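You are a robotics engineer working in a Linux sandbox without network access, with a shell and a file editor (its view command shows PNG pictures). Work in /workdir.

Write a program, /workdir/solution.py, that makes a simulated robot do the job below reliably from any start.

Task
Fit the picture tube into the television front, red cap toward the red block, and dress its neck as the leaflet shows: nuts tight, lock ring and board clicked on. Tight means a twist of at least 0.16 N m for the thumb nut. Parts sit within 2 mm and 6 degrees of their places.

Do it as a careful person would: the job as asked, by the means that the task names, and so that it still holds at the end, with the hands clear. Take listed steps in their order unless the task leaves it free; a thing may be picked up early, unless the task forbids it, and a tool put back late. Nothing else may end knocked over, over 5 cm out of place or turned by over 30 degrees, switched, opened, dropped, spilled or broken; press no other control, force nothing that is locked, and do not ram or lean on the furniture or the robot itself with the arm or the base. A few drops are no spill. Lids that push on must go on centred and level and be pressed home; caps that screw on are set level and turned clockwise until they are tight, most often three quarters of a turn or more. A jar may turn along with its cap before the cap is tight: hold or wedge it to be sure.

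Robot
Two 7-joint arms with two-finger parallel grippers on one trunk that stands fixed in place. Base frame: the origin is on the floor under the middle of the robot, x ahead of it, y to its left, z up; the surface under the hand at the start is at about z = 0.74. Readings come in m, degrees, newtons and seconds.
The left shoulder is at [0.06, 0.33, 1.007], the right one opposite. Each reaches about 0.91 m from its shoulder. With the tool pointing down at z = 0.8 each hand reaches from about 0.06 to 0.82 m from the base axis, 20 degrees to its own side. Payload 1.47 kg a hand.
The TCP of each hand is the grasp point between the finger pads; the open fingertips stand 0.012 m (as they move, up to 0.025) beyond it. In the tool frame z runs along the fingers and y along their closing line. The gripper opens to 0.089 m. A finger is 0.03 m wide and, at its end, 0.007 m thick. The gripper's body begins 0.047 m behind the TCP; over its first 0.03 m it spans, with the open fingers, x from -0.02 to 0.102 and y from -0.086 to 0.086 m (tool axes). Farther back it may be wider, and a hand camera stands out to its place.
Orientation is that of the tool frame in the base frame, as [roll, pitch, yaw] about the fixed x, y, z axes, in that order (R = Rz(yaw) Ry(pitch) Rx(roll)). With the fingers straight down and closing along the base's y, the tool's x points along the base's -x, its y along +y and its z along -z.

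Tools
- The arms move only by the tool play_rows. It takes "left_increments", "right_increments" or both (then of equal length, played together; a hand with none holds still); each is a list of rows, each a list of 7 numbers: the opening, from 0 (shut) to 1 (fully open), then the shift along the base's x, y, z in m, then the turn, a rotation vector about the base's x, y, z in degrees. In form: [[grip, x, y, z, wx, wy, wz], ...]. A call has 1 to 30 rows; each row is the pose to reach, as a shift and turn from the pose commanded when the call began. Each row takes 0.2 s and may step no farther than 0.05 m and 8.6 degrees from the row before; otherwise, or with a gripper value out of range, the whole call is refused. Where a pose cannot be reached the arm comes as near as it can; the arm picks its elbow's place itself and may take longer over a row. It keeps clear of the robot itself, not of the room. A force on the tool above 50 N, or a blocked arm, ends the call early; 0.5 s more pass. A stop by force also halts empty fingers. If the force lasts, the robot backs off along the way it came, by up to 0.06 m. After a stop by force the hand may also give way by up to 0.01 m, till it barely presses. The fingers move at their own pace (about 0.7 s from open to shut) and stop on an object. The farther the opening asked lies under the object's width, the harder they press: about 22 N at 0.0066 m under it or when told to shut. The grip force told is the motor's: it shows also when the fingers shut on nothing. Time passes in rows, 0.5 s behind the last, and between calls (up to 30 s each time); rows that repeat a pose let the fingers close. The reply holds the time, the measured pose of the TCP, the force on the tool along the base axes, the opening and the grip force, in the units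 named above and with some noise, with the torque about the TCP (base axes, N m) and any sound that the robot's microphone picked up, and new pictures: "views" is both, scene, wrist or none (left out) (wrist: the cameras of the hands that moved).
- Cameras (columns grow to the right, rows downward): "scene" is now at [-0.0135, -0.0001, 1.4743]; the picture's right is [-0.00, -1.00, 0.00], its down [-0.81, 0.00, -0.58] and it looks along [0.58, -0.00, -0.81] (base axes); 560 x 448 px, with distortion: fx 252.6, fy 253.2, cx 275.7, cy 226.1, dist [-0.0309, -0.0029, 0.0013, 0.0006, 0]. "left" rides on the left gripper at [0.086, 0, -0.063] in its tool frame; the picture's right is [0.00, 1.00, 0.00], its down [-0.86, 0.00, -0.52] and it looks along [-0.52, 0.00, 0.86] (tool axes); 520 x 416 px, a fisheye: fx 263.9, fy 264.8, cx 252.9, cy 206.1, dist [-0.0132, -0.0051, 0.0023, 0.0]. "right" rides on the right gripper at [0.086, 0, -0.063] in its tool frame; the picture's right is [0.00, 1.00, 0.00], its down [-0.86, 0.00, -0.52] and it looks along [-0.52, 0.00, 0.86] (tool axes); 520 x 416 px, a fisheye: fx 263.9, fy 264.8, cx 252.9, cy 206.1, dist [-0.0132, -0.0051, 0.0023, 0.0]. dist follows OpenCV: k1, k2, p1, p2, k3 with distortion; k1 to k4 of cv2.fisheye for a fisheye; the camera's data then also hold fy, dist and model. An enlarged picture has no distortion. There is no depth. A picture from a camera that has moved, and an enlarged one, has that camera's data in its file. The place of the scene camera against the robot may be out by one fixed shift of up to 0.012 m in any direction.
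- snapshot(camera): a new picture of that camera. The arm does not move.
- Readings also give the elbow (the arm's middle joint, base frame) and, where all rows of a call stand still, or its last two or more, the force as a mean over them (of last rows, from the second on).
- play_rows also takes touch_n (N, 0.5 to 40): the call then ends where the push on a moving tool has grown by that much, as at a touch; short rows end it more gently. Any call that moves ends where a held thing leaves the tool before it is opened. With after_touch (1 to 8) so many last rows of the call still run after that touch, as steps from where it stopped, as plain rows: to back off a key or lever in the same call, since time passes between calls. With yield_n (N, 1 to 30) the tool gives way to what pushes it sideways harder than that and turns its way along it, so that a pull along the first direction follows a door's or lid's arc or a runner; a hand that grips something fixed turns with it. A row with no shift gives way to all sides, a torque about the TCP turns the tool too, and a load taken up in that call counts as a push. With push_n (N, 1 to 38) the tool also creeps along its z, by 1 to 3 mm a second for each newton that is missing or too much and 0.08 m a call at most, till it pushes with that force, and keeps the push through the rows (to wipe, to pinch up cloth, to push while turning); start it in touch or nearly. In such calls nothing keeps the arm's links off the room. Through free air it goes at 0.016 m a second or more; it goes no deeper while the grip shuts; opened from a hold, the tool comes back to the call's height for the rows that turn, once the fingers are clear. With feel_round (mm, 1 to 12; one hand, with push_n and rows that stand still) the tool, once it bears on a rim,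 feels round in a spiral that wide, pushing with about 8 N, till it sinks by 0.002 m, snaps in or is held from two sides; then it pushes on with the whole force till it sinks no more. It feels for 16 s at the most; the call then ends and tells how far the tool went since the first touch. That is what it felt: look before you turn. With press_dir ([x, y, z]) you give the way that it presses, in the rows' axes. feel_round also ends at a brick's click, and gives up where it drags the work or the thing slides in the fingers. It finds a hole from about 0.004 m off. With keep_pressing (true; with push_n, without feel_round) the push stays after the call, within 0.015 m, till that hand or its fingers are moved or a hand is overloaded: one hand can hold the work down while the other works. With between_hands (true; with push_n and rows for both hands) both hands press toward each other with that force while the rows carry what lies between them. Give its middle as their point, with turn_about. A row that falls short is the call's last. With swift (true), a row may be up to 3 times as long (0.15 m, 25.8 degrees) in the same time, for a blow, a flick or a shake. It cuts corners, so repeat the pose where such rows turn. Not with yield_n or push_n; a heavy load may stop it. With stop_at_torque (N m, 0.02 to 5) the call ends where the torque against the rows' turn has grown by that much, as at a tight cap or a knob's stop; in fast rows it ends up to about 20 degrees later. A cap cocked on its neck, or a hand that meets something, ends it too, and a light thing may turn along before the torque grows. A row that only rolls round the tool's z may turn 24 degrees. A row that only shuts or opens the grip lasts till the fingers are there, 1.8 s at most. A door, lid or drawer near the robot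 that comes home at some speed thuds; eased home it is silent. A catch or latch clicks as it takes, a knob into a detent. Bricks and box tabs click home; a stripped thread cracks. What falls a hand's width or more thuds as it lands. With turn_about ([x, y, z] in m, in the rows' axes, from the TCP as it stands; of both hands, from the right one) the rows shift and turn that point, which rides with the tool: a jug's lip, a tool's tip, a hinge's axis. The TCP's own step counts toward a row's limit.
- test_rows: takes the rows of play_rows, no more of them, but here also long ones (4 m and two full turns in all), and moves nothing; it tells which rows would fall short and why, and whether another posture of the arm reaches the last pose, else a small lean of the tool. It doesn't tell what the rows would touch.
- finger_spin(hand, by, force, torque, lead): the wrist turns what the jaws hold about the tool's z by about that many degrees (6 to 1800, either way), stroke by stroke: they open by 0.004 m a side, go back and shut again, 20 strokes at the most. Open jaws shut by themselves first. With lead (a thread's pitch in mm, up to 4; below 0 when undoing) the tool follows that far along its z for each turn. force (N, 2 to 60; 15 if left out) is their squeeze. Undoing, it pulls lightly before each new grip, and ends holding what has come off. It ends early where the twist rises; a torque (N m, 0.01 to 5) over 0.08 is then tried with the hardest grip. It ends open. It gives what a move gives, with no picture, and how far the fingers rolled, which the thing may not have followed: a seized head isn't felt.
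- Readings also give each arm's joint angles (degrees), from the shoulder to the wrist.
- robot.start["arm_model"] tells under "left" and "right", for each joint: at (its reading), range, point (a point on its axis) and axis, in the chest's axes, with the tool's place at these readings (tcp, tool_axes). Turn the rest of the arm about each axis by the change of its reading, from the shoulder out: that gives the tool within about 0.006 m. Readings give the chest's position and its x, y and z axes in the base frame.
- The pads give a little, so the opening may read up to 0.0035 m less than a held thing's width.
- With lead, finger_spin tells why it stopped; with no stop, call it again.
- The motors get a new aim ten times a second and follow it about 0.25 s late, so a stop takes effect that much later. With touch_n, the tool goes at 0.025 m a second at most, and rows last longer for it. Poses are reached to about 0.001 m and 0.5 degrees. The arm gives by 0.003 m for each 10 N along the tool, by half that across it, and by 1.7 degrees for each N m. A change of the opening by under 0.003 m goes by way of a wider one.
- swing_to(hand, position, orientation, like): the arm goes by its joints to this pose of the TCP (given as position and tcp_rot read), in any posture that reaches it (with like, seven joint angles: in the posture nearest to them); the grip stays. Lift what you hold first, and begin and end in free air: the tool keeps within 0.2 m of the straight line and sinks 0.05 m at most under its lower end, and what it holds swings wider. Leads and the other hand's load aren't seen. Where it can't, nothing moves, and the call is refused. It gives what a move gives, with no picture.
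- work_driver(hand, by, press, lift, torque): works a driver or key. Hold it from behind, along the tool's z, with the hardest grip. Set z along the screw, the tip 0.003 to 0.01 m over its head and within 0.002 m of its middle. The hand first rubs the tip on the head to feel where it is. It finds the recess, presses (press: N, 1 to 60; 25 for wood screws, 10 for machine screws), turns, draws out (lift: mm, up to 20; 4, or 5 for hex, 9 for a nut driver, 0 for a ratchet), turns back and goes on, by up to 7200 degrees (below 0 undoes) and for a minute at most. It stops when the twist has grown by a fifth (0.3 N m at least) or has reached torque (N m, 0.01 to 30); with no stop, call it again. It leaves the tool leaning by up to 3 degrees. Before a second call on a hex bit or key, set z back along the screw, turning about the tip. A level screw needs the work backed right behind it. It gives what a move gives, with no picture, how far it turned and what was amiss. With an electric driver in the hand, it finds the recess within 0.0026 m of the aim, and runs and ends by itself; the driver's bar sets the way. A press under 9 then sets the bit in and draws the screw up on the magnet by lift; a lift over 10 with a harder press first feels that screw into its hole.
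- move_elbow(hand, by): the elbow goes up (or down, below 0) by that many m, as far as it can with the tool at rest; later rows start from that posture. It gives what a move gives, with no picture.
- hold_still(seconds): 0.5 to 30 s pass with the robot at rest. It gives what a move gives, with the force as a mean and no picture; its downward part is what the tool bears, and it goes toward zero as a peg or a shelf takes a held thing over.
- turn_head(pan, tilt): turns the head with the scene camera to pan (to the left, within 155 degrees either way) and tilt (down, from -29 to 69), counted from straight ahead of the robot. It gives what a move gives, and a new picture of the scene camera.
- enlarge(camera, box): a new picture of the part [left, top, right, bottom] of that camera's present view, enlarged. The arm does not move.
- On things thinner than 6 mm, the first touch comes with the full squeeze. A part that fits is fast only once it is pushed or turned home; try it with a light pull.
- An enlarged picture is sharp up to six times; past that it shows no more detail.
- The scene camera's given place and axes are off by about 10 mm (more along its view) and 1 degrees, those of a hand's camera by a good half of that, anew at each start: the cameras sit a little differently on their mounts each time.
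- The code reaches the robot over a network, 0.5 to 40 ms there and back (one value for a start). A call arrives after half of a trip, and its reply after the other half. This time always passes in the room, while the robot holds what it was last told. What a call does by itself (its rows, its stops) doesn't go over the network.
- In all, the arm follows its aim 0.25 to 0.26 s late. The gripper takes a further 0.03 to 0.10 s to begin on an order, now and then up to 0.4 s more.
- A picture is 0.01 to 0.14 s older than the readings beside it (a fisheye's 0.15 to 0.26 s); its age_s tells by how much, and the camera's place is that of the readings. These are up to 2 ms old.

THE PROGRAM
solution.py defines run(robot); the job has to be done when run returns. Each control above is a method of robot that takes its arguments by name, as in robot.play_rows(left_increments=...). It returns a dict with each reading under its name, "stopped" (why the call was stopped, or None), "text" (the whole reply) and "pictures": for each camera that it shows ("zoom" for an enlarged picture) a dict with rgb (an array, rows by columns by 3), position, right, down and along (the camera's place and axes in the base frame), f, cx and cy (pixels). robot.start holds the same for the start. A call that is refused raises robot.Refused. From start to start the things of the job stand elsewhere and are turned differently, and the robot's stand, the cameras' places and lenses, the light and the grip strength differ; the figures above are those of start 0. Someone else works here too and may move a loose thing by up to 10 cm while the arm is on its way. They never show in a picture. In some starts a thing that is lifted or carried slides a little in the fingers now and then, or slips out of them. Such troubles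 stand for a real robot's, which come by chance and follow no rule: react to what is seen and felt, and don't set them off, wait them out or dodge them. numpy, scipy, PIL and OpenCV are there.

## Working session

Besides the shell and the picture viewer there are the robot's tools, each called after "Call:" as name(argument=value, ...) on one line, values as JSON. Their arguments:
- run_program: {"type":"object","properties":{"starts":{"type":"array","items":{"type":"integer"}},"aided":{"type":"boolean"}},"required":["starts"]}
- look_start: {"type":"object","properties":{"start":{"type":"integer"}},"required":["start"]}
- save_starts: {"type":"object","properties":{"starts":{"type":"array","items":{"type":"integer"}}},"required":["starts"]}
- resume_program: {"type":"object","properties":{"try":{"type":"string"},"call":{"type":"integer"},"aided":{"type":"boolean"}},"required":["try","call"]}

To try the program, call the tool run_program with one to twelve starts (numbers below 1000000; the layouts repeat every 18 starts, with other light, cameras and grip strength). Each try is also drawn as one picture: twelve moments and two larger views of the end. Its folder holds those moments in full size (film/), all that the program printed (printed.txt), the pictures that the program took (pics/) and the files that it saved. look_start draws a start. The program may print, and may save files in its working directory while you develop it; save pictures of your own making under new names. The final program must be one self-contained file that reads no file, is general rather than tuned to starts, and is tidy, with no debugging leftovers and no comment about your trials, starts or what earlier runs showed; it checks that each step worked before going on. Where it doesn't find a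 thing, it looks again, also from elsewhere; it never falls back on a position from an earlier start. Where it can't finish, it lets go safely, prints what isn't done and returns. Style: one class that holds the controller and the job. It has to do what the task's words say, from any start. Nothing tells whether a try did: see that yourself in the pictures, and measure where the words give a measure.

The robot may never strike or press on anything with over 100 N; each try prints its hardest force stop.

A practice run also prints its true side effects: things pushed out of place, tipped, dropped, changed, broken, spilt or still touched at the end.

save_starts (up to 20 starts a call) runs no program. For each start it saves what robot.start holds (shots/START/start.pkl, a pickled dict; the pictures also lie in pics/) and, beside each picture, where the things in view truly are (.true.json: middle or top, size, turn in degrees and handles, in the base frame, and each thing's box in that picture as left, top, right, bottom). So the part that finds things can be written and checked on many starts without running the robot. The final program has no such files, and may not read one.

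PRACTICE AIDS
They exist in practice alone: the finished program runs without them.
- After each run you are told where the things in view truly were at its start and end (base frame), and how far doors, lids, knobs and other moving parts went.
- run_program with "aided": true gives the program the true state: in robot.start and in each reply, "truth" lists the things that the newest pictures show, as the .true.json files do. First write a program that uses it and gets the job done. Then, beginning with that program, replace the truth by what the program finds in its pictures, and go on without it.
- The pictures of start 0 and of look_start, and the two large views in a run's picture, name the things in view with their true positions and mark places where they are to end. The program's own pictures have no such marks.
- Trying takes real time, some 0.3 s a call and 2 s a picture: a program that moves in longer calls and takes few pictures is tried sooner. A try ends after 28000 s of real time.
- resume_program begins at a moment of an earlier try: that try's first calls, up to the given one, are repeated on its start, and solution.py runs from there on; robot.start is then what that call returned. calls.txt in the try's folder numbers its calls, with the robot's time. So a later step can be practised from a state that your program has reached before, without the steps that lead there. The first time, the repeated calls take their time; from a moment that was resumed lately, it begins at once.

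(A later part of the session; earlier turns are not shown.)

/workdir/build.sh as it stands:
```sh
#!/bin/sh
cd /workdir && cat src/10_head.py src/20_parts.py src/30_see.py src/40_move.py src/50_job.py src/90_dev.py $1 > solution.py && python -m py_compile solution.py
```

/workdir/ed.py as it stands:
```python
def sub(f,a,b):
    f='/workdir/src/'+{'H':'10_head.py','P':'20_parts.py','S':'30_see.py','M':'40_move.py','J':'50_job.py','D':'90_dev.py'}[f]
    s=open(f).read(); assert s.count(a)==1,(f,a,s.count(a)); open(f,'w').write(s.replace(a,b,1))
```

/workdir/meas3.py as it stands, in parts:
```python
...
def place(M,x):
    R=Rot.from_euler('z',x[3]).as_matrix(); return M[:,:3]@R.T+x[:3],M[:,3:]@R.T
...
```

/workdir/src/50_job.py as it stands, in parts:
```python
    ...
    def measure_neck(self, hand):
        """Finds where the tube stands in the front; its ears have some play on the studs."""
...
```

```bash
cd /workdir; cp -r src src_032; for r in runs/032_*; do echo "== $r"; grep -E '!!|TRI#|set_down|righting|NONE|RELAY|coloured' $r/log.txt | grep -v " snap " | cut -c1-230; grep -E "insert" $r/log.txt | wc -l; grep -E "insert (lock|board)" $r/log.txt | cut -c1-100; tail -n 2 $r/log.txt; done; grep -h tighten runs/032_start103/log.txt runs/032_start105/log.txt
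```

```text
== runs/032_start102
 645.8 plan coil right cost 8.35 tw 22>-11 lean 8 RELAY 411.1 204.0 746.8 y-45.0 t0.0 0.9s
 658.2 plan coil right cost 8.29 tw 20>-11 lean 8 RELAY 411.1 204.0 746.8 y-45.0 t0.0 1.1s
 676.0   set_down w 18.0
17
1155.0   insert lock ring left -0.34 drop 0.0 clicked True F [-1.3, -0.2, 7.9]
1197.0   insert board left 0.12 drop 0.0 clicked True F [-6.6, 3.7, 12.1]
1200.9   PLACED (0.19 -0.18 0.00 y0.2 t0.0)
1206.1 end; cpu 51
== runs/032_start103
19
1191.0   insert lock ring left 1.33 drop 0.0 clicked True F [-4.1, -3.3, 10.3]
1230.8   insert board left -0.50 drop 0.0 clicked True F [-0.5, -0.2, 0.7]
1235.1   elbow left [ 112   32 -106  115   31   77   57] > [ 136   11 -120  116   10   69   74] 
1239.0 end; cpu 59
== runs/032_start105
 604.0 plan coil right cost 5.20 tw -11>-69 lean 0 RELAY 331.1 218.4 746.4 y90.0 t0.0 1.0s
 616.0 plan coil right cost 6.47 tw -19>-109 lean 0 RELAY 381.1 193.4 746.4 y45.0 t0.0 1.1s
 633.8   set_down w 18.1
 730.1   set_down w 27.2
16
1078.2   insert lock ring left 0.44 drop 0.0 clicked True F [-2.9, -3.7, 9.6]
1120.6   insert board left -0.21 drop 0.0 clicked True F [-2.7, 1.7, 10.2]
1124.0   PLACED (-0.00 0.35 0.00 y0.2 t0.0)
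1129.5 end; cpu 43
== runs/032_start106
 651.0 plan coil right cost 4.06 tw 51>38 lean 0 RELAY 289.9 24.5 747.1 y180.0 t0.0 1.2s
 661.2 plan coil right cost 3.87 tw 51>38 lean 0 RELAY 289.9 24.5 747.1 y180.0 t0.0 1.3s
 679.3   set_down w 17.9
1127.8   TRI#85 lock ring 0.68 344.7 -341.4 761.9 y-112.7 t73.7 slant 106 low -6.8
1127.8     coloured 0.00
22
1171.6   insert lock ring left 0.20 drop 0.0 clicked True F [-1.9, -0.8, 8.8]
1213.2   insert board left -0.00 drop 0.0 clicked True F [-1.2, -0.7, 0.7]
1216.3   PLACED (0.19 0.38 0.00 y-0.2 t0.0)
1221.0 end; cpu 47
== runs/032_start109
18
1042.0   insert lock ring left 0.50 drop 0.0 clicked True F [-4.8, -4.7, 11.5]
1092.0   insert board left -0.11 drop 0.0 clicked True F [-2.2, 0.8, 11.9]
1095.4   PLACED (0.32 0.02 0.00 y0.1 t0.0)
1100.7 end; cpu 42
== runs/032_start110
 705.2   TRI#43 yoke 0.99 576.6 -101.1 746.8 y105.1 t0.9 slant 1 low -0.2
 705.2     coloured 0.25
16
1049.7   insert lock ring left -0.33 drop 0.0 clicked True F [-1.5, -1.2, 8.1]
1088.5   insert board left -0.35 drop 0.0 clicked True F [-6.8, 1.5, 11.3]
1092.1   PLACED (0.33 0.04 0.00 y0.3 t0.0)
1096.8 end; cpu 41
 247.5   tighten span 255 2129:0.00 2138:-0.02 2147:0.03 2156:0.07 2165:0.00 2174:-0.01 2183:0.06 2192:0.00 2201:0.18 2210:0.21 2219:0.25
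 382.3   tighten span 195 2129:-0.01 2138:0.04 2147:0.02 2156:0.07 2165:-0.03 2174:0.01 2183:0.01 2192:0.00 2201:0.02 2210:0.04 2219:0.09 2228:0.09 2237:0.17 2246:0.23 2255:0.22
 497.5   tighten span 255 2129:0.00 2138:-0.04 2147:0.02 2156:0.00 2165:-0.02 2174:0.02 2183:0.02 2192:-0.04 2201:0.02 2210:0.07 2219:0.12 2228:0.27
 625.5   tighten span 180 2129:-0.03 2138:0.02 2147:-0.03 2156:-0.01 2165:0.01 2174:0.22 2183:0.21
 249.6   tighten span 180 2129:0.05 2138:-0.01 2147:0.05 2156:0.04 2165:0.04 2174:0.12 2183:0.20 2192:0.30
 361.7   tighten span 255 2129:0.00 2138:0.02 2147:0.00 2156:0.11 2165:0.05 2174:0.05 2183:0.18 2192:0.16 2201:0.30
 481.8   tighten span 195 2129:0.01 2138:0.00 2147:0.01 2156:0.02 2165:0.04 2174:0.11 2183:0.20 2192:0.31
 592.2   tighten span 255 2129:-0.01 2138:0.02 2147:0.00 2156:0.03 2165:0.11 2174:0.14 2183:0.22 2192:0.46
```

View /workdir/runs/032_start103/film.png

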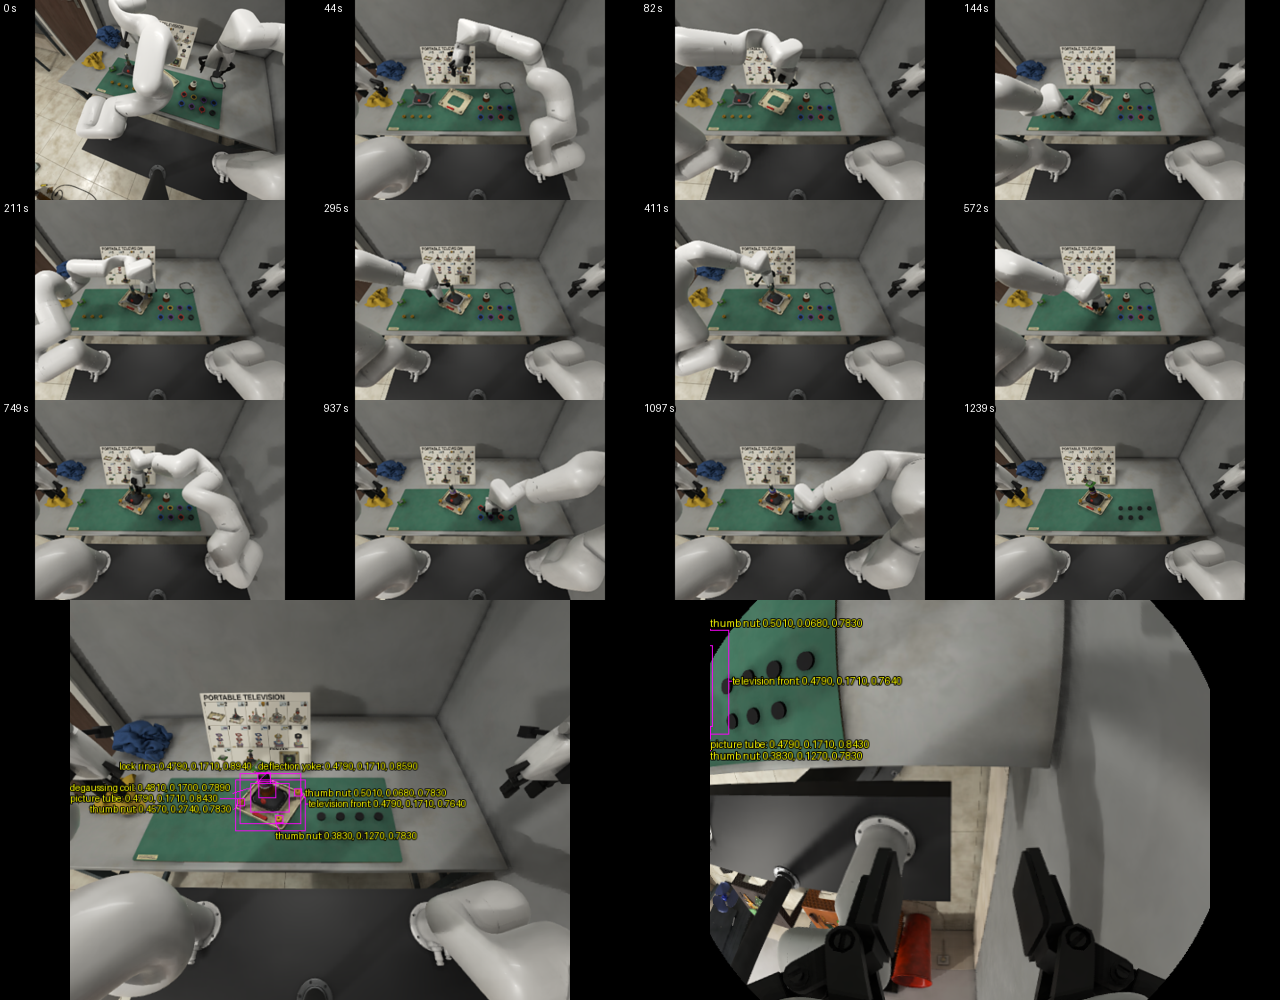

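```bash
cd /workdir && for r in 102 103 106 109; do echo "== $r"; grep -E "insert" runs/032_start$r/log.txt | cut -c1-120 | awk '{l=$0; for(i=1;i<=NF;i++) if($i=="left") v=$(i+1); if (v>1.5) print l}'; done; awk '$1>700 && $1<790' runs/032_start105/log.txt | grep -v search| cut -c1-200; echo; awk '$1>1085 && $1<1160' runs/032_start106/log.txt | cut -c1-200; grep "search lock" runs/032_start106/log.txt
```

```text
== 102
== 103
 751.8   insert coil left 1.62 drop 0.0 clicked False F [0.2, 0.1, 0.5]
== 106
 144.4   insert thumb nut left 2.35 drop 0.0 clicked False F [-0.5, 1.0, 0.2]
 300.1   insert thumb nut left 1.86 drop 0.0 clicked False F [-0.2, -0.7, -0.2]
 306.7   insert thumb nut left 2.76 drop 0.0 clicked False F [0.5, 0.6, -0.2]
 824.9   insert purple ring left 20.25 drop 6.2 clicked False F [0.1, 0.3, 0.2]
 876.9   insert purple ring left 12.26 drop 5.5 clicked False F [-0.8, -0.2, 0.1]
1003.4   insert blue ring left 8.36 drop 5.5 clicked False F [-0.6, 0.3, 0.2]
== 109
 155.8   insert thumb nut left 1.70 drop 0.0 clicked False F [0.3, -0.6, -0.8]
 162.8   insert thumb nut left 2.20 drop 0.0 clicked False F [-0.6, 0.5, -1.2]
 703.8   see#39 coil sc 1.54 kept (0.06 -0.59 0.00 y-0.3 t0.0) 0.59 free (-0.04 0.37 0.96 y-0.1 t0.4) 0.86 FREE @ 494.4 57.2 781.4 y57.2 t0.4
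 703.8   PLACED (0.03 -0.22 0.96 y-0.4 t0.4)
 703.8 ===== yoke (0, 0, 78)
 703.8 plan yoke right cost 2.14 tw 40>46 lean 0  0.4s
 710.5   see#40 yoke sc 1.08 kept (-11.24 3.23 0.00 y0.0 t0.0) 0.93 free (-0.07 -0.22 -0.11 y-0.0 t0.2) 0.95  @ 562.9 -142.2 747.3 y0.0 t0.0
 710.5 plan yoke right cost 2.02 tw 40>46 lean 0  0.4s
 723.8   elbow right [-115  -29  130  108   27   54  -58] > [-141  -21  160  109    9   50  -45] 
 728.5   see#41 yoke sc 0.63 kept (1.82 6.72 0.00 y0.0 t0.0) 0.35 free (-1.14 -0.58 -2.32 y0.0 t1.4) 0.37  @ 493.6 64.3 945.5 y27.3 t0.1
 730.1   set_down w 27.2
 741.7   set down at 563.8 -140.3 747.3 y0.0 t0.0 tw 40 tilt 0 [-123.3, -19.2, 139.5, 104.9, 14.3, 61.0, -49.5]
 741.7 plan yoke right cost 2.02 tw 39>46 lean 0  0.4s
 744.4   see#42 yoke sc 1.15 kept (-0.29 0.12 0.00 y0.0 t0.0) 0.95 free (0.08 0.09 0.21 y-0.0 t0.0) 0.94  @ 563.5 -140.2 747.3 y0.0 t0.0
 744.4 plan yoke right cost 2.02 tw 39>46 lean 0  0.4s
 761.1   see#43 yoke sc 0.80 kept (-0.21 0.23 0.00 y0.0 t0.0) 0.60 free (0.62 -0.18 0.37 y0.0 t0.6) 0.74  @ 496.0 57.3 945.4 y27.4 t0.2
 761.1   load change (-0.21 0.23 0.00 y-0.0 t0.0) w 27.1 F 28.1
 761.1   see#44 television front sc 0.00 kept (0.30 0.29 0.00 y-0.1 t0.0) 0.68 free (-0.00 0.00 0.00 y-0.0 t0.0) 0.68 FREE @ 493.8 57.7 746.4 y57.5 t0.0
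 776.9   insert yoke left 0.74 drop 0.0 clicked False F [2.6, 0.0, -0.4]
 780.3   see#45 yoke sc 1.06 kept (-0.13 -0.02 0.00 y-0.0 t0.0) 0.70 free (0.19 0.26 0.77 y-0.0 t0.1) 0.73  @ 494.3 57.6 824.4 y27.5 t0.0
 780.3   PLACED (-0.13 -0.02 0.00 y-0.0 t0.0)
 780.3 ===== purple ring (0, 0, 118)
 780.3 plan purple ring right cost 5.59 tw -22>16 lean 0  0.0s
 786.0   see#46 purple ring sc 1.74 kept (-5.48 7.40 0.00 y-0.2 t0.0) 0.98 free (-0.13 -0.01 -0.17 y-0.0 t0.2) 0.96  @ 389.7 -189.8 755.3 y-0.2 t0.0
 786.0 plan purple ring right cost 6.84 tw -23>16 lean 0  0.0s

1089.3   see#81 spacer sc 1.40 kept (-0.31 -0.96 0.01 y-0.0 t0.0) 0.59 free (0.34 1.11 1.43 y-0.0 t1.6) 0.95 FREE @ 451.6 104.7 948.6 y14.7 t1.8
1089.3   load change (0.02 0.15 1.44 y-0.0 t1.6) w 35.8 F 27.6
1089.3   see#82 television front sc 0.00 kept (0.43 -0.08 0.00 y0.0 t0.0) 0.90 free (0.00 -0.00 0.00 y0.0 t0.0) 0.90 FREE @ 451.0 102.3 747.1 y134.8 t0.0
1099.1   insert spacer left -0.83 drop 6.6 clicked False F [-1.2, 0.2, -0.4]
1102.6   see#83 spacer sc 1.22 kept (-0.39 0.26 0.00 y-0.0 t0.0) 0.89 free (-0.43 -0.82 -1.46 y-0.2 t1.2) 0.81  @ 451.2 102.4 883.1 y14.8 t0.0
1102.6   PLACED (-0.39 0.26 0.00 y-0.0 t0.0)
1102.6 ===== lock ring (0, 0, 140)
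1102.6 plan lock ring right cost 0.02 tw 22>27 lean 0  0.1s
1108.3   see#84 lock ring sc 0.23 kept (16.82 -22.46 0.00 y0.0 t0.0) 0.04 free (49.57 45.17 73.49 y1.9 t56.1) 0.60 FREE @ 404.2 -269.8 820.3 y1.9 t56.1
1127.8   TRI#85 lock ring 0.68 344.7 -341.4 761.9 y-112.7 t73.7 slant 106 low -6.8
1127.8     coloured 0.00
1135.7   search lock ring 1.28 266 -211 | 0.97 572 123 | 0.91 712 663 | 0.86 474 148 | 0.82 517 77 | 0.81 483 47
1135.7 plan lock ring right cost 0.01 tw 30>27 lean 0  0.1s
1141.7   see#88 lock ring sc 1.47 kept (9.67 6.50 0.00 y0.0 t0.0) 0.94 free (-0.06 -0.06 -0.10 y-0.0 t0.2) 0.93  @ 275.9 -204.5 747.1 y0.0 t0.0
1141.7 plan lock ring right cost 0.07 tw -0>-3 lean 0  0.1s
1144.0   see#89 lock ring sc 1.63 kept (0.13 -0.08 0.00 y0.0 t0.0) 0.92 free (-0.30 -0.11 -0.38 y0.0 t0.3) 0.92  @ 276.0 -204.6 747.1 y0.0 t0.0
1144.0 plan lock ring right cost 0.01 tw -0>-3 lean 0  0.1s
  13.8   search lock ring 1.04 352 -285 | 0.97 356 291 | 0.97 336 353 | 0.91 727 671 | 0.90 344 414 | 0.88 587 418
1135.7   search lock ring 1.28 266 -211 | 0.97 572 123 | 0.91 712 663 | 0.86 474 148 | 0.82 517 77 | 0.81 483 47
```

```bash
cd /workdir && grep -E "^ *[0-9.]+ (calib|neck)" runs/032_start106/log.txt | cut -c1-200; awk '$1>800 && $1<900' runs/032_start106/log.txt | cut -c1-190; awk '$1>815 && $1<840' runs/032_start106/moves.txt | cut -c1-260; awk '$1>135 && $1<155' runs/032_start106/moves.txt | cut -c1-260
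```

```text
  51.4 calib right [ 9.130e+00  3.460e+00 -1.072e+01 -1.000e-02  2.600e-01 -3.900e-01] rms 0.26 in 0.99 451.9 101.3 746.8 y135.8 t0.0
  87.3 calib left [-6.01 -0.41 15.1   0.03 -0.08 -0.12] rms 0.24 in 0.99 451.8 101.4 747.1 y135.6 t0.0
 651.0 neck [[-0.4, -0.5, 0.0], [-0.59, -0.33, 0.0]]
 816.3   see#51 purple ring sc 0.82 kept (-0.68 -0.05 0.00 y-0.1 t0.0) 0.49 free (1.06 -0.26 1.22 y0.3 t3.2) 0.96 FREE @ 453.4 102.4 946.2 y-45.2 t3.3
 816.3   load change (0.38 -0.31 1.22 y0.1 t3.2) w 40.9 F 27.5
 816.3   see#52 television front sc 0.00 kept (-0.32 -0.23 0.00 y-0.0 t0.0) 0.91 free (-0.00 -0.00 0.00 y-0.0 t0.0) 0.91 FREE @ 451.3 101.9 747.1 y134.5 t0.0
 824.9   insert purple ring left 20.25 drop 6.2 clicked False F [0.1, 0.3, 0.2]
 828.4   see#53 purple ring sc 0.90 kept (-0.01 0.00 0.00 y0.1 t0.0) 0.97 free (0.05 -0.00 0.05 y-0.0 t0.0) 0.97  @ 453.0 102.4 947.7 y-45.4 t0.2
 828.4   load change (-0.01 0.00 0.00 y0.1 t0.0) w 40.9 F 27.3
 828.4   see#54 television front sc 0.00 kept (0.17 -0.08 0.00 y0.0 t0.0) 0.91 free (0.00 0.00 0.00 y0.0 t0.0) 0.91 FREE @ 451.2 102.1 747.1 y134.5 t0.0
 840.3   insert purple ring left -0.14 drop 6.2 clicked False F [-0.9, -1.7, 0.0]
 843.8   see#55 purple ring sc 0.89 kept (-0.92 0.64 0.00 y-0.2 t0.0) 0.62 free (-1.36 -0.09 -0.26 y0.8 t8.7) 0.72  @ 451.6 103.1 865.1 y-45.6 t0.0
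 843.8   PLACED (-0.92 0.64 0.00 y-0.2 t0.0)
 843.8 ===== purple ring (0, 0, 121)
 843.8 plan purple ring left cost 4.75 tw 57>-15 lean 0  0.0s
 850.0   see#56 purple ring sc 1.81 kept (-1.41 10.98 0.00 y-0.1 t0.0) 0.94 free (0.22 -0.03 0.29 y0.0 t0.1) 0.95  @ 414.6 -210.0 754.8 y-0.1 t0.0
 850.0 plan purple ring left cost 6.27 tw 57>-15 lean 0  0.0s
 867.9   see#57 purple ring sc 0.86 kept (-1.38 -0.17 0.00 y0.1 t0.0) 0.67 free (0.78 0.01 0.70 y0.0 t1.2) 0.94  @ 450.7 103.0 946.2 y-45.4 t0.2
 867.9   load change (-1.38 -0.17 0.00 y0.1 t0.0) w 41.0 F 28.0
 867.9   see#58 television front sc 0.00 kept (-0.09 0.05 0.00 y0.0 t0.0) 0.91 free (-0.00 0.00 0.00 y-0.0 t0.0) 0.91 FREE @ 451.2 102.0 747.1 y134.6 t0.0
 876.9   insert purple ring left 12.26 drop 5.5 clicked False F [-0.8, -0.2, 0.1]
 880.6   see#59 purple ring sc 0.80 kept (-0.01 -0.02 0.00 y-0.1 t0.0) 0.68 free (0.78 0.00 0.68 y0.0 t1.2) 0.93  @ 451.4 102.7 946.2 y-45.5 t0.4
 880.6   load change (-0.01 -0.02 0.00 y-0.1 t0.0) w 41.0 F 27.7
 880.6   see#60 television front sc 0.00 kept (0.15 0.06 0.00 y0.0 t0.0) 0.90 free (0.00 0.00 0.00 y0.0 t0.0) 0.90 FREE @ 451.1 102.1 747.1 y134.6 t0.0
 892.2   insert purple ring left 1.16 drop 5.5 clicked False F [-1.6, 2.5, 0.5]
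 895.8   see#61 purple ring sc 0.87 kept (-0.35 -0.26 0.00 y-0.6 t0.0) 0.48 free (-1.65 -0.37 0.60 y0.6 t14.6) 0.65  @ 451.3 102.1 868.1 y-46.0 t0.0
 895.8   PLACED (-0.35 -0.26 0.00 y-0.6 t0.0)
 895.8 ===== red ring (0, 0, 124)
 895.8 plan red ring left cost 3.49 tw 49>-15 lean 0  0.0s
 816.3 left n22  at 453.5 102.8 966.4 y-45.3 t0.1 err [ 1.9  1.  -1. ] F [-0.2, -0.3, 0.0] M [-0.01, 0.0, 0.0] w 40.9 J 30 -3 0 120 0 62 -16  
 817.9 left n2  at 452.2 102.2 965.0 y-45.7 t3.1 err [ 1.1  0.7 -1.2] F [1.0, -0.4, 0.0] M [0.01, 0.0, 0.02] w 40.9 J 30 -4 1 122 -3 61 -13  
 819.7 left n6  at 450.8 101.7 959.0 y-45.7 t3.1 err [-0.3  0.2 -0.2] F [0.4, -0.4, -0.5] M [-0.02, -0.04, 0.0] w 40.9 J 30 -4 1 123 -3 60 -12  
 824.9 left n37 {'touch_n': 4.0} at 451.7 101.2 911.7 y-45.7 t3.1 err [ 0.6 -0.3 20.3] F [0.1, 0.3, 0.2] M [-0.01, 0.01, 0.01] w 40.9 J 30 -0 1 127 -4 52 -12  stopped in row 23 (left hand): the force on the tool changed by as much as was asked; the commanded p
 828.4 left n15  at 452.2 102.1 967.8 y-45.7 t3.1 err [0.5 0.9 1.6] F [-0.3, 0.5, 0.1] M [-0.01, -0.02, 0.02] w 40.9 J 30 -4 2 122 -3 61 -13  
 829.9 left n2  at 452.1 101.9 967.6 y-45.7 t3.4 err [0.3 0.1 1.4] F [-0.6, 0.4, -0.7] M [0.0, 0.0, 0.0] w 40.9 J 30 -4 2 121 -4 62 -12  
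 831.6 left n6  at 452.1 102.0 960.8 y-45.7 t3.4 err [0.3 0.2 1.6] F [-0.3, 0.7, 0.2] M [-0.01, -0.01, -0.02] w 40.9 J 30 -3 2 122 -4 60 -12  
 135.1 left n10  at 340.1 286.1 815.0 y-14.9 t0.2 err [0.5 0.9 0.9] F [-0.2, -0.2, -1.0] M [0.02, -0.01, 0.01] w 21.1 J 10 -20 -1 166 -0 34 -6  
 139.5 left n19  at 347.1 111.9 825.8 y-44.4 t0.4 err [-0.5  0.1  1.5] F [-0.8, -1.1, -0.3] M [-0.02, -0.01, 0.03] w 21.1 J 25 -7 13 151 2 36 -9  
 141.0 left n3  at 347.5 112.7 823.9 y-53.0 t0.3 err [ 0.1  0.5 -0.4] F [1.1, 0.7, -1.0] M [0.0, -0.04, 0.02] w 21.1 J 25 -6 12 150 2 35 -18  
 142.8 left n6  at 347.8 112.7 818.2 y-53.0 t0.3 err [0.4 0.5 0.9] F [0.4, 0.0, 0.4] M [0.01, -0.01, 0.01] w 21.1 J 25 -5 12 151 2 34 -17  
 144.4 left n12 {'touch_n': 2.5} at 348.0 111.7 813.7 y-53.0 t0.3 err [ 0.6 -0.5  5.2] F [-0.5, 1.0, 0.2] M [-0.01, 0.01, 0.02] w 21.1 J 25 -4 12 151 2 33 -17  stopped in row 6 (left hand): the force on the tool changed by as much as was asked; the commanded p
 146.2 left n6  at 347.1 112.1 823.7 y-53.0 t0.3 err [-0.9  0.4 -0.6] F [0.0, 0.2, 0.0] M [0.0, 0.03, 0.01] w 21.1 J 25 -6 12 150 3 36 -18  
 147.5 left n2  at 346.8 113.9 824.5 y-53.0 t0.4 err [-0.8  1.3  0.2] F [0.5, -0.9, -0.1] M [0.02, -0.02, -0.01] w 21.1 J 25 -6 12 150 2 36 -18  
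 149.2 left n6  at 347.9 112.7 817.6 y-53.0 t0.4 err [0.3 0.1 0.3] F [0.3, -0.1, -0.6] M [0.01, 0.06, 0.03] w 21.1 J 25 -5 12 150 2 35 -17  
 151.3 left n12 {'touch_n': 2.5} at 346.3 113.4 811.3 y-53.0 t0.3 err [-1.3  0.8  2.8] F [-0.5, 0.1, -4.3] M [-0.02, -0.04, 0.01] w 21.1 J 25 -4 12 151 2 33 -18  stopped in row 8 (left hand): the force on the tool changed by as much as was asked; the commanded
 152.8 left n4 {'swift': True} at 348.7 110.3 811.5 y-38.0 t0.4 err [ 1.3 -0.8  0.5] F [0.2, -0.8, 0.3] M [0.0, 0.0, 0.05] w 32.2 J 24 -4 13 151 2 33 -2  
 154.2 left n3  at 348.7 110.5 811.6 y-38.0 t0.4 err [ 1.3 -0.6  0.6] F [0.2, 1.3, 1.1] M [-0.01, -0.03, -0.02] w 23.1 J 24 -4 13 151 2 33 -2  
```

```bash
cd /workdir && python - <<'E'
from ed import sub
sub('J','''        print(f"Tightened to {twist:.2f} N m.")
''','''        print(f"A thumb nut is tight at {twist:.2f} N m.")
''')
sub('J','''                print(f"The {kind.name} is in place.")
''','')
sub('J','''                    self.measure_neck(hand)
        except''','''                    self.measure_neck(hand)
            print("The television is assembled.")
        except''')
E
cat > rep.sh <<'E'
#!/bin/bash
for r in runs/$1_*; do echo "== $r ins $(grep -c ' insert ' $r/log.txt) snaps $(grep -E 'insert (lock|board)' $r/log.txt | grep -c 'clicked True') $(grep PLACED $r/log.txt | tail -n 1 | cut -c8-)"; grep -E '!!|TRI#|set_down|righting|NONE|coloured' $r/log.txt | grep -v " snap " | grep -v 'set_down w 1[78]' | cut -c1-${2:-200}; done
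E
chmod +x rep.sh; ./build.sh
```

```text
(no output)
```

Call:
run_program(starts=[111,112,113,114,115,116,117,118,119,122,125,126])

```text
start 111: the simulator could not run this start; take another

start 112: the simulator could not run this start; take another

start 113: the simulator could not run this start; take another

start 114: the simulator could not run this start; take another

start 115: the simulator could not run this start; take another

start 116: the simulator could not run this start; take another

start 117: the simulator could not run this start; take another

start 118: the simulator could not run this start; take another

start 119: the simulator could not run this start; take another

start 122: the simulator could not run this start; take another

start 125: the simulator could not run this start; take another

start 126: the simulator could not run this start; take another
```

```bash
cd /workdir; df -h /workdir /tmp 2>&1 | head; free -m; nproc; du -sh runs; ls runs | tail -14; ls -la runs/033_start111 2>/dev/null; cat runs/033_start111/printed.txt 2>/dev/null | tail; tail -n 3 runs/033_start111/log.txt 2>/dev/null; python -c "import solution; print('imports')"; uptime
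```

```text
Filesystem      Size  Used Avail Use% Mounted on
/dev/vda        252G  2.5G   79G   3% /
/dev/vda        252G  2.5G   79G   3% /
               total        used        free      shared  buff/cache   available
Mem:            3984         337        3391          13         482        3647
Swap:              0           0           0
2
872M	runs
032_start109
032_start110
033_start111
033_start112
033_start113
033_start114
033_start115
033_start116
033_start117
033_start118
033_start119
033_start122
033_start125
033_start126
total 1328
drwxr-xr-x  4 agent agent    4096 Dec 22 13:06 .
drwxr-xr-x 86 agent agent    4096 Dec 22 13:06 ..
drwxr-xr-x  2 agent agent    4096 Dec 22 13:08 .link
-rw-r--r--  1 agent agent    5213 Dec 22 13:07 log.txt
-rw-r--r--  1 agent agent    8072 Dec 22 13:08 moves.txt
drwxr-xr-x  2 agent agent    4096 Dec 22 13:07 pics
-rw-r--r--  1 agent agent       0 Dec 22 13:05 printed.txt
-rw-r--r--  1 agent agent   86763 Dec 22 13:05 solution.py
-rw-r--r--  1 agent agent  216795 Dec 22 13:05 top_15.jpg
-rw-r--r--  1 agent agent 1016618 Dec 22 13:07 views.pkl
 146.9   load change (-0.44 -0.00 0.00 y9.8 t0.0) w 22.4 F 27.4
 146.9   see#17 television front sc 0.00 kept (-0.20 -0.07 0.00 y-0.0 t0.0) 0.71 free (-0.00 -0.00 0.00 y-0.0 t0.0) 0.71 FREE @ 465.1 15.4 746.6 y-90.0 t0.0
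 152.6   insert thumb nut left -0.02 drop 0.0 clicked False F [-1.1, -0.3, -3.1]
imports
 13:08:40 up 39 min,  0 users,  load average: 0.95, 0.99, 0.61
```

```bash
cd /workdir && for r in runs/033_*; do echo "$r $(ls $r | tr '\n' ' ') | $(tail -n 1 $r/moves.txt 2>/dev/null | cut -c1-40) $(stat -c %y $r/moves.txt 2>/dev/null| cut -c12-19) $(stat -c %y $r/solution.py | cut -c12-19)"; done; ps aux --sort=-%cpu | head -8 | cut -c1-160
```

```text
runs/033_start111 log.txt moves.txt pics printed.txt solution.py top_15.jpg views.pkl  |  177.0 left n3  at 531.2 -65.9 809.1 y95 13:08:26 13:05:39
runs/033_start112 log.txt moves.txt pics printed.txt solution.py top_14.jpg views.pkl  |  231.4 left n1  at 580.2 91.0 806.5 y-99 13:08:25 13:04:13
runs/033_start113 log.txt moves.txt pics printed.txt solution.py top_16.jpg views.pkl  |  231.3 left n3  at 581.3 82.2 806.8 y96. 13:08:24 13:04:12
runs/033_start114 log.txt moves.txt pics printed.txt solution.py top_13.jpg views.pkl  |  179.6 left n3  at 581.0 -17.0 809.3 y97 13:08:28 13:05:37
runs/033_start115 log.txt moves.txt pics printed.txt solution.py top_15.jpg views.pkl  |  122.9 left n21 {'touch_n': 8.0} at 466. 13:08:30 13:06:30
runs/033_start116 log.txt moves.txt pics printed.txt solution.py top_14.jpg views.pkl  |  230.8 left n8  at 531.3 83.1 847.1 y-91 13:08:29 13:04:12
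runs/033_start117 log.txt moves.txt pics printed.txt solution.py top_15.jpg views.pkl  |  176.9 left n3  at 531.4 -66.3 810.4 y98 13:08:24 13:05:47
runs/033_start118 log.txt moves.txt pics printed.txt solution.py top_14.jpg views.pkl  |  124.6 left n10  at 614.7 64.7 984.8 y29 13:08:26 13:06:27
runs/033_start119 log.txt moves.txt pics printed.txt solution.py top_14.jpg views.pkl  |  119.7 left n10  at 460.9 20.8 986.0 y-0 13:08:24 13:06:30
runs/033_start122 log.txt moves.txt pics printed.txt solution.py top_16.jpg views.pkl  |  239.1 left n3  at 575.4 -7.4 805.7 y-37 13:08:27 13:04:12
runs/033_start125 log.txt moves.txt pics printed.txt solution.py top_15.jpg views.pkl  |  129.0 left n8  at 381.9 399.1 816.2 y14 13:08:29 13:06:22
runs/033_start126 log.txt moves.txt pics printed.txt solution.py top_14.jpg views.pkl  |  178.6 left n6 {'swift': True, 'stop_at_ 13:08:30 13:05:48
USER       PID %CPU %MEM    VSZ   RSS TTY      STAT START   TIME COMMAND
agent     2371  3.7  0.0   5524  2660 ?        S    13:08   0:00 bash /dev/fd/3
root         1  0.8  0.3  65516 13356 ?        S<Ll 12:29   0:19 /process_api --firecracker-init --addr 0.0.0.0:2024 --max-ws-buffer-size 32768 --block-local-co
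root       441  0.4  0.0      0     0 ?        I    12:29   0:10 [kdamond.0]
root       334  0.1  0.0      0     0 ?        I    12:29   0:03 [kworker/1:2-events]
root         9  0.0  0.0      0     0 ?        I    12:29   0:01 [kworker/0:0-cgroup_pidlist_destroy]
root      2205  0.0  0.0      0     0 ?        I    13:04   0:00 [kworker/0:1-events]
```

```bash
cd /workdir && rm -rf runs/033_*/pics; (timeout 2400 sh -c 'while true; do echo "$(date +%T) $(free -m | awk "/Mem/{print \$3}") $(ps -u agent -o rss= --sort=-rss | head -n 3 | tr "\n" " ")"; sleep 20; done' > /tmp/mem.txt 2>&1 &) ; echo ok
```

```text
ok
```

Call:
run_program(starts=[129,130,131,132,133,134])

```text
start 129: the program ran to its end; ended at 1149 s after 543 calls; force stops 0; side effects: none; picture: runs/034_start129/film.png
truly, at the start (base frame, m): television front middle [0.465, 0.015, 0.764], turned -90.0 degrees; picture tube middle [0.485, 0.275, 0.839], turned -90.0 degrees; degaussing coil middle [0.567, -0.4, 0.755], turned 65.0 degrees; deflection yoke middle [0.535, -0.2, 0.781], turned -90.0 degrees; purple magnet ring middle [0.34, -0.24, 0.756], turned 0.0 degrees; purple magnet ring middle [0.415, -0.31, 0.756], turned 0.0 degrees; red magnet ring middle [0.415, -0.17, 0.756], turned 0.0 degrees; red magnet ring middle [0.34, -0.31, 0.756], turned 0.0 degrees; blue magnet ring middle [0.415, -0.38, 0.756], turned 0.0 degrees; blue magnet ring middle [0.34, -0.17, 0.756], turned 0.0 degrees; spacer ring middle [0.415, -0.24, 0.756], turned -90.0 degrees; thumb nut middle [0.34, 0.365, 0.757], turned -90.0 degrees; thumb nut middle [0.34, 0.305, 0.757], turned -90.0 degrees; thumb nut middle [0.34, 0.245, 0.757], turned -90.0 degrees; thumb nut middle [0.352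, 0.183, 0.757], turned -63.0 degrees; lock ring middle [0.34, -0.38, 0.753], turned -90.0 degrees
truly, at the end (base frame, m): television front middle [0.467, 0.014, 0.764], turned -92.0 degrees; picture tube middle [0.466, 0.013, 0.843], turned -92.0 degrees; degaussing coil middle [0.468, 0.014, 0.789], turned -92.0 degrees; deflection yoke middle [0.466, 0.013, 0.859], turned -62.0 degrees; purple magnet ring middle [0.465, 0.014, 0.869], turned 88.0 degrees; purple magnet ring middle [0.466, 0.014, 0.866], turned 88.0 degrees; red magnet ring middle [0.465, 0.014, 0.872], turned 88.0 degrees; red magnet ring middle [0.465, 0.014, 0.875], turned 88.0 degrees; blue magnet ring middle [0.466, 0.013, 0.878], turned 89.0 degrees; blue magnet ring middle [0.466, 0.013, 0.881], turned 88.0 degrees; spacer ring middle [0.466, 0.014, 0.884], turned -68.0 degrees; thumb nut middle [0.403, 0.097, 0.783], turned -172.0 degrees; thumb nut middle [0.53, -0.07, 0.783], turned -127.0 degrees; thumb nut middle [0.398, -0.066, 0.783], turned 172.0 degrees; thumb nut middle [0.535, 0.093, 0.783], turned -76.0 degrees; lock ring middle [0.466, 0.013, 0.894], turned -31.0 degrees
A thumb nut is tight at 0.24 N m.
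A thumb nut is tight at 0.29 N m.
A thumb nut is tight at 0.47 N m.
A thumb nut is tight at 0.29 N m.
The television is assembled.

start 130: the program ran to its end; ended at 1175 s after 555 calls; force stops 0; side effects: none; picture: runs/034_start130/film.png
truly, at the start (base frame, m): television front middle [0.515, 0.173, 0.764], turned -90.0 degrees; picture tube middle [0.533, 0.433, 0.839], turned -90.0 degrees; degaussing coil middle [0.613, -0.197, 0.755], turned -123.0 degrees; deflection yoke middle [0.561, -0.057, 0.781], turned 45.0 degrees; purple magnet ring middle [0.391, -0.082, 0.756], turned 0.0 degrees; purple magnet ring middle [0.466, -0.152, 0.756], turned 0.0 degrees; red magnet ring middle [0.465, -0.012, 0.756], turned 0.0 degrees; red magnet ring middle [0.391, -0.152, 0.756], turned 0.0 degrees; blue magnet ring middle [0.466, -0.222, 0.756], turned 0.0 degrees; blue magnet ring middle [0.39, -0.012, 0.756], turned 0.0 degrees; spacer ring middle [0.466, -0.082, 0.756], turned -90.0 degrees; thumb nut middle [0.388, 0.523, 0.757], turned -90.0 degrees; thumb nut middle [0.388, 0.463, 0.757], turned -90.0 degrees; thumb nut middle [0.389, 0.403, 0.757], turned -90.0 degrees; thumb nut middle [0.389, 0.343, 0.757], turned -90.0 degrees; lock ring middle [0.391, -0.222, 0.753], turned -90.0 degrees
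truly, at the end (base frame, m): television front middle [0.514, 0.174, 0.764], turned -90.0 degrees; picture tube middle [0.515, 0.173, 0.843], turned -90.0 degrees; degaussing coil middle [0.516, 0.173, 0.789], turned -91.0 degrees; deflection yoke middle [0.515, 0.173, 0.859], turned 53.0 degrees; purple magnet ring middle [0.516, 0.173, 0.869], turned -89.0 degrees; purple magnet ring middle [0.515, 0.173, 0.866], turned -90.0 degrees; red magnet ring middle [0.516, 0.173, 0.872], turned -89.0 degrees; red magnet ring middle [0.516, 0.173, 0.875], turned -90.0 degrees; blue magnet ring middle [0.516, 0.173, 0.881], turned -90.0 degrees; blue magnet ring middle [0.516, 0.173, 0.878], turned -90.0 degrees; spacer ring middle [0.516, 0.173, 0.884], turned -60.0 degrees; thumb nut middle [0.448, 0.091, 0.783], turned 178.0 degrees; thumb nut middle [0.448, 0.255, 0.783], turned -154.0 degrees; thumb nut middle [0.58, 0.092, 0.783], turned 174.0 degrees; thumb nut middle [0.58, 0.256, 0.783], turned -131.0 degrees; lock ring middle [0.515, 0.173, 0.894], turned -60.0 degrees
A thumb nut is tight at 0.26 N m.
A thumb nut is tight at 0.30 N m.
A thumb nut is tight at 0.31 N m.
A thumb nut is tight at 0.30 N m.
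The television is assembled.

start 131: the program ran to its end; ended at 1149 s after 537 calls; force stops 0; side effects: none; picture: runs/034_start131/film.png
truly, at the start (base frame, m): television front middle [0.515, 0.165, 0.764], turned -90.0 degrees; picture tube middle [0.527, 0.407, 0.839], turned -76.0 degrees; degaussing coil middle [0.65, -0.23, 0.754], turned -117.0 degrees; deflection yoke middle [0.574, -0.015, 0.781], turned -54.0 degrees; purple magnet ring middle [0.39, -0.09, 0.756], turned 0.0 degrees; purple magnet ring middle [0.465, -0.16, 0.756], turned 0.0 degrees; red magnet ring middle [0.465, -0.02, 0.756], turned 0.0 degrees; red magnet ring middle [0.39, -0.16, 0.756], turned 0.0 degrees; blue magnet ring middle [0.465, -0.23, 0.756], turned 0.0 degrees; blue magnet ring middle [0.39, -0.02, 0.756], turned 0.0 degrees; spacer ring middle [0.465, -0.09, 0.756], turned -90.0 degrees; thumb nut middle [0.381, 0.505, 0.757], turned -68.0 degrees; thumb nut middle [0.39, 0.455, 0.757], turned -90.0 degrees; thumb nut middle [0.39, 0.395, 0.757], turned -90.0 degrees; thumb nut middle [0.39, 0.335, 0.757], turned -90.0 degrees; lock ring middle [0.39, -0.23, 0.753], turned -90.0 degrees
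truly, at the end (base frame, m): television front middle [0.516, 0.166, 0.764], turned -91.0 degrees; picture tube middle [0.516, 0.166, 0.843], turned -91.0 degrees; degaussing coil middle [0.517, 0.166, 0.789], turned -91.0 degrees; deflection yoke middle [0.516, 0.166, 0.859], turned -26.0 degrees; purple magnet ring middle [0.517, 0.166, 0.869], turned -93.0 degrees; purple magnet ring middle [0.517, 0.166, 0.866], turned -93.0 degrees; red magnet ring middle [0.516, 0.166, 0.872], turned -92.0 degrees; red magnet ring middle [0.517, 0.166, 0.875], turned -91.0 degrees; blue magnet ring middle [0.517, 0.166, 0.881], turned -91.0 degrees; blue magnet ring middle [0.517, 0.166, 0.878], turned -91.0 degrees; spacer ring middle [0.517, 0.166, 0.884], turned -61.0 degrees; thumb nut middle [0.448, 0.085, 0.783], turned -156.0 degrees; thumb nut middle [0.451, 0.249, 0.783], turned -158.0 degrees; thumb nut middle [0.583, 0.246, 0.783], turned -130.0 degrees; thumb nut middle [0.58, 0.082, 0.783], turned -167.0 degrees; lock ring middle [0.516, 0.166, 0.894], turned -51.0 degrees
A thumb nut is tight at 0.33 N m.
A thumb nut is tight at 0.26 N m.
A thumb nut is tight at 0.25 N m.
A thumb nut is tight at 0.27 N m.
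The television is assembled.

start 132: the program ran to its end; ended at 1119 s after 529 calls; force stops 0; side effects: none; picture: runs/034_start132/film.png
truly, at the start (base frame, m): television front middle [0.515, 0.065, 0.764], turned -90.0 degrees; picture tube middle [0.535, 0.325, 0.839], turned -90.0 degrees; degaussing coil middle [0.61, -0.32, 0.755], turned -13.0 degrees; deflection yoke middle [0.311, -0.056, 0.781], turned -118.0 degrees; purple magnet ring middle [0.39, -0.19, 0.756], turned 0.0 degrees; purple magnet ring middle [0.465, -0.26, 0.756], turned 0.0 degrees; red magnet ring middle [0.465, -0.12, 0.756], turned 0.0 degrees; red magnet ring middle [0.39, -0.26, 0.756], turned 0.0 degrees; blue magnet ring middle [0.465, -0.33, 0.756], turned 0.0 degrees; blue magnet ring middle [0.39, -0.12, 0.756], turned 0.0 degrees; spacer ring middle [0.465, -0.19, 0.756], turned -90.0 degrees; thumb nut middle [0.39, 0.415, 0.757], turned -90.0 degrees; thumb nut middle [0.4, 0.35, 0.757], turned -157.0 degrees; thumb nut middle [0.403, 0.301, 0.757], turned 156.0 degrees; thumb nut middle [0.383, 0.223, 0.757], turned -80.0 degrees; lock ring middle [0.39, -0.33, 0.753], turned -90.0 degrees
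truly, at the end (base frame, m): television front middle [0.515, 0.066, 0.764], turned -90.0 degrees; picture tube middle [0.516, 0.067, 0.843], turned -90.0 degrees; degaussing coil middle [0.518, 0.066, 0.789], turned -90.0 degrees; deflection yoke middle [0.516, 0.067, 0.859], turned -137.0 degrees; purple magnet ring middle [0.517, 0.067, 0.866], turned 90.0 degrees; purple magnet ring middle [0.517, 0.066, 0.869], turned 88.0 degrees; red magnet ring middle [0.516, 0.067, 0.872], turned 90.0 degrees; red magnet ring middle [0.517, 0.067, 0.875], turned 90.0 degrees; blue magnet ring middle [0.517, 0.067, 0.881], turned 90.0 degrees; blue magnet ring middle [0.517, 0.067, 0.878], turned 90.0 degrees; spacer ring middle [0.516, 0.067, 0.884], turned -66.0 degrees; thumb nut middle [0.581, -0.016, 0.783], turned 139.0 degrees; thumb nut middle [0.449, -0.016, 0.783], turned 142.0 degrees; thumb nut middle [0.449, 0.148, 0.783], turned 118.0 degrees; thumb nut middle [0.581, 0.148, 0.783], turned -96.0 degrees; lock ring middle [0.516, 0.067, 0.894], turned -58.0 degrees
A thumb nut is tight at 0.31 N m.
A thumb nut is tight at 0.21 N m.
A thumb nut is tight at 0.28 N m.
A thumb nut is tight at 0.23 N m.
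The television is assembled.

start 133: the program ran to its end; ended at 1130 s after 537 calls; force stops 0; side effects: none; picture: runs/034_start133/film.png
truly, at the start (base frame, m): television front middle [0.465, 0.015, 0.764], turned -90.0 degrees; picture tube middle [0.488, 0.29, 0.839], turned -175.0 degrees; degaussing coil middle [0.595, -0.313, 0.755], turned -84.0 degrees; deflection yoke middle [0.3, -0.072, 0.781], turned 29.0 degrees; purple magnet ring middle [0.34, -0.24, 0.756], turned 0.0 degrees; purple magnet ring middle [0.415, -0.31, 0.756], turned 0.0 degrees; red magnet ring middle [0.415, -0.17, 0.756], turned 0.0 degrees; red magnet ring middle [0.34, -0.31, 0.756], turned 0.0 degrees; blue magnet ring middle [0.415, -0.38, 0.756], turned 0.0 degrees; blue magnet ring middle [0.34, -0.17, 0.756], turned 0.0 degrees; spacer ring middle [0.415, -0.24, 0.756], turned -90.0 degrees; thumb nut middle [0.356, 0.38, 0.757], turned -26.0 degrees; thumb nut middle [0.339, 0.288, 0.757], turned -134.0 degrees; thumb nut middle [0.34, 0.245, 0.757], turned -90.0 degrees; thumb nut middle [0.34, 0.185, 0.757], turned -90.0 degrees; lock ring middle [0.34, -0.38, 0.753], turned -90.0 degrees
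truly, at the end (base frame, m): television front middle [0.468, 0.015, 0.764], turned -91.0 degrees; picture tube middle [0.468, 0.015, 0.843], turned -91.0 degrees; degaussing coil middle [0.47, 0.015, 0.789], turned -91.0 degrees; deflection yoke middle [0.468, 0.015, 0.859], turned 29.0 degrees; purple magnet ring middle [0.468, 0.015, 0.869], turned 89.0 degrees; purple magnet ring middle [0.468, 0.015, 0.866], turned 89.0 degrees; red magnet ring middle [0.468, 0.016, 0.875], turned 89.0 degrees; red magnet ring middle [0.469, 0.015, 0.872], turned 89.0 degrees; blue magnet ring middle [0.468, 0.015, 0.878], turned 89.0 degrees; blue magnet ring middle [0.468, 0.015, 0.881], turned 89.0 degrees; spacer ring middle [0.468, 0.015, 0.884], turned -62.0 degrees; thumb nut middle [0.402, 0.098, 0.783], turned -89.0 degrees; thumb nut middle [0.401, -0.066, 0.783], turned 146.0 degrees; thumb nut middle [0.534, 0.096, 0.783], turned -140.0 degrees; thumb nut middle [0.533, -0.068, 0.783], turned -131.0 degrees; lock ring middle [0.468, 0.015, 0.894], turned -31.0 degrees
A thumb nut is tight at 0.37 N m.
A thumb nut is tight at 0.30 N m.
A thumb nut is tight at 0.39 N m.
A thumb nut is tight at 0.35 N m.
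The television is assembled.

start 134: the program ran to its end; ended at 1176 s after 563 calls; force stops 0; side effects: none; picture: runs/034_start134/film.png
truly, at the start (base frame, m): television front middle [0.465, 0.166, 0.764], turned -90.0 degrees; picture tube middle [0.484, 0.426, 0.839], turned -90.0 degrees; degaussing coil middle [0.536, -0.114, 0.755], turned -9.0 degrees; deflection yoke middle [0.522, -0.314, 0.777], turned 128.0 degrees; purple magnet ring middle [0.34, -0.09, 0.756], turned 0.0 degrees; purple magnet ring middle [0.415, -0.159, 0.756], turned 0.0 degrees; red magnet ring middle [0.415, -0.019, 0.756], turned 0.0 degrees; red magnet ring middle [0.34, -0.16, 0.756], turned 0.0 degrees; blue magnet ring middle [0.416, -0.229, 0.756], turned 0.0 degrees; blue magnet ring middle [0.34, -0.02, 0.756], turned 0.0 degrees; spacer ring middle [0.415, -0.089, 0.756], turned -90.0 degrees; thumb nut middle [0.339, 0.515, 0.757], turned -90.0 degrees; thumb nut middle [0.351, 0.466, 0.757], turned -40.0 degrees; thumb nut middle [0.332, 0.408, 0.757], turned 76.0 degrees; thumb nut middle [0.339, 0.335, 0.757], turned -90.0 degrees; lock ring middle [0.328, -0.229, 0.753], turned -168.0 degrees
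truly, at the end (base frame, m): television front middle [0.464, 0.167, 0.764], turned -90.0 degrees; picture tube middle [0.465, 0.167, 0.843], turned -90.0 degrees; degaussing coil middle [0.467, 0.168, 0.789], turned -90.0 degrees; deflection yoke middle [0.465, 0.167, 0.859], turned 165.0 degrees; purple magnet ring middle [0.465, 0.166, 0.866], turned 90.0 degrees; purple magnet ring middle [0.465, 0.166, 0.869], turned 90.0 degrees; red magnet ring middle [0.465, 0.167, 0.875], turned 90.0 degrees; red magnet ring middle [0.465, 0.166, 0.872], turned 90.0 degrees; blue magnet ring middle [0.465, 0.167, 0.878], turned 95.0 degrees; blue magnet ring middle [0.465, 0.167, 0.881], turned 90.0 degrees; spacer ring middle [0.465, 0.167, 0.884], turned -92.0 degrees; thumb nut middle [0.53, 0.249, 0.783], turned -157.0 degrees; thumb nut middle [0.398, 0.085, 0.783], turned -126.0 degrees; thumb nut middle [0.398, 0.249, 0.783], turned 24.0 degrees; thumb nut middle [0.53, 0.085, 0.783], turned -162.0 degrees; lock ring middle [0.465, 0.167, 0.894], turned -143.0 degrees
A thumb nut is tight at 0.32 N m.
A thumb nut is tight at 0.33 N m.
A thumb nut is tight at 0.29 N m.
A thumb nut is tight at 0.25 N m.
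The television is assembled.
```

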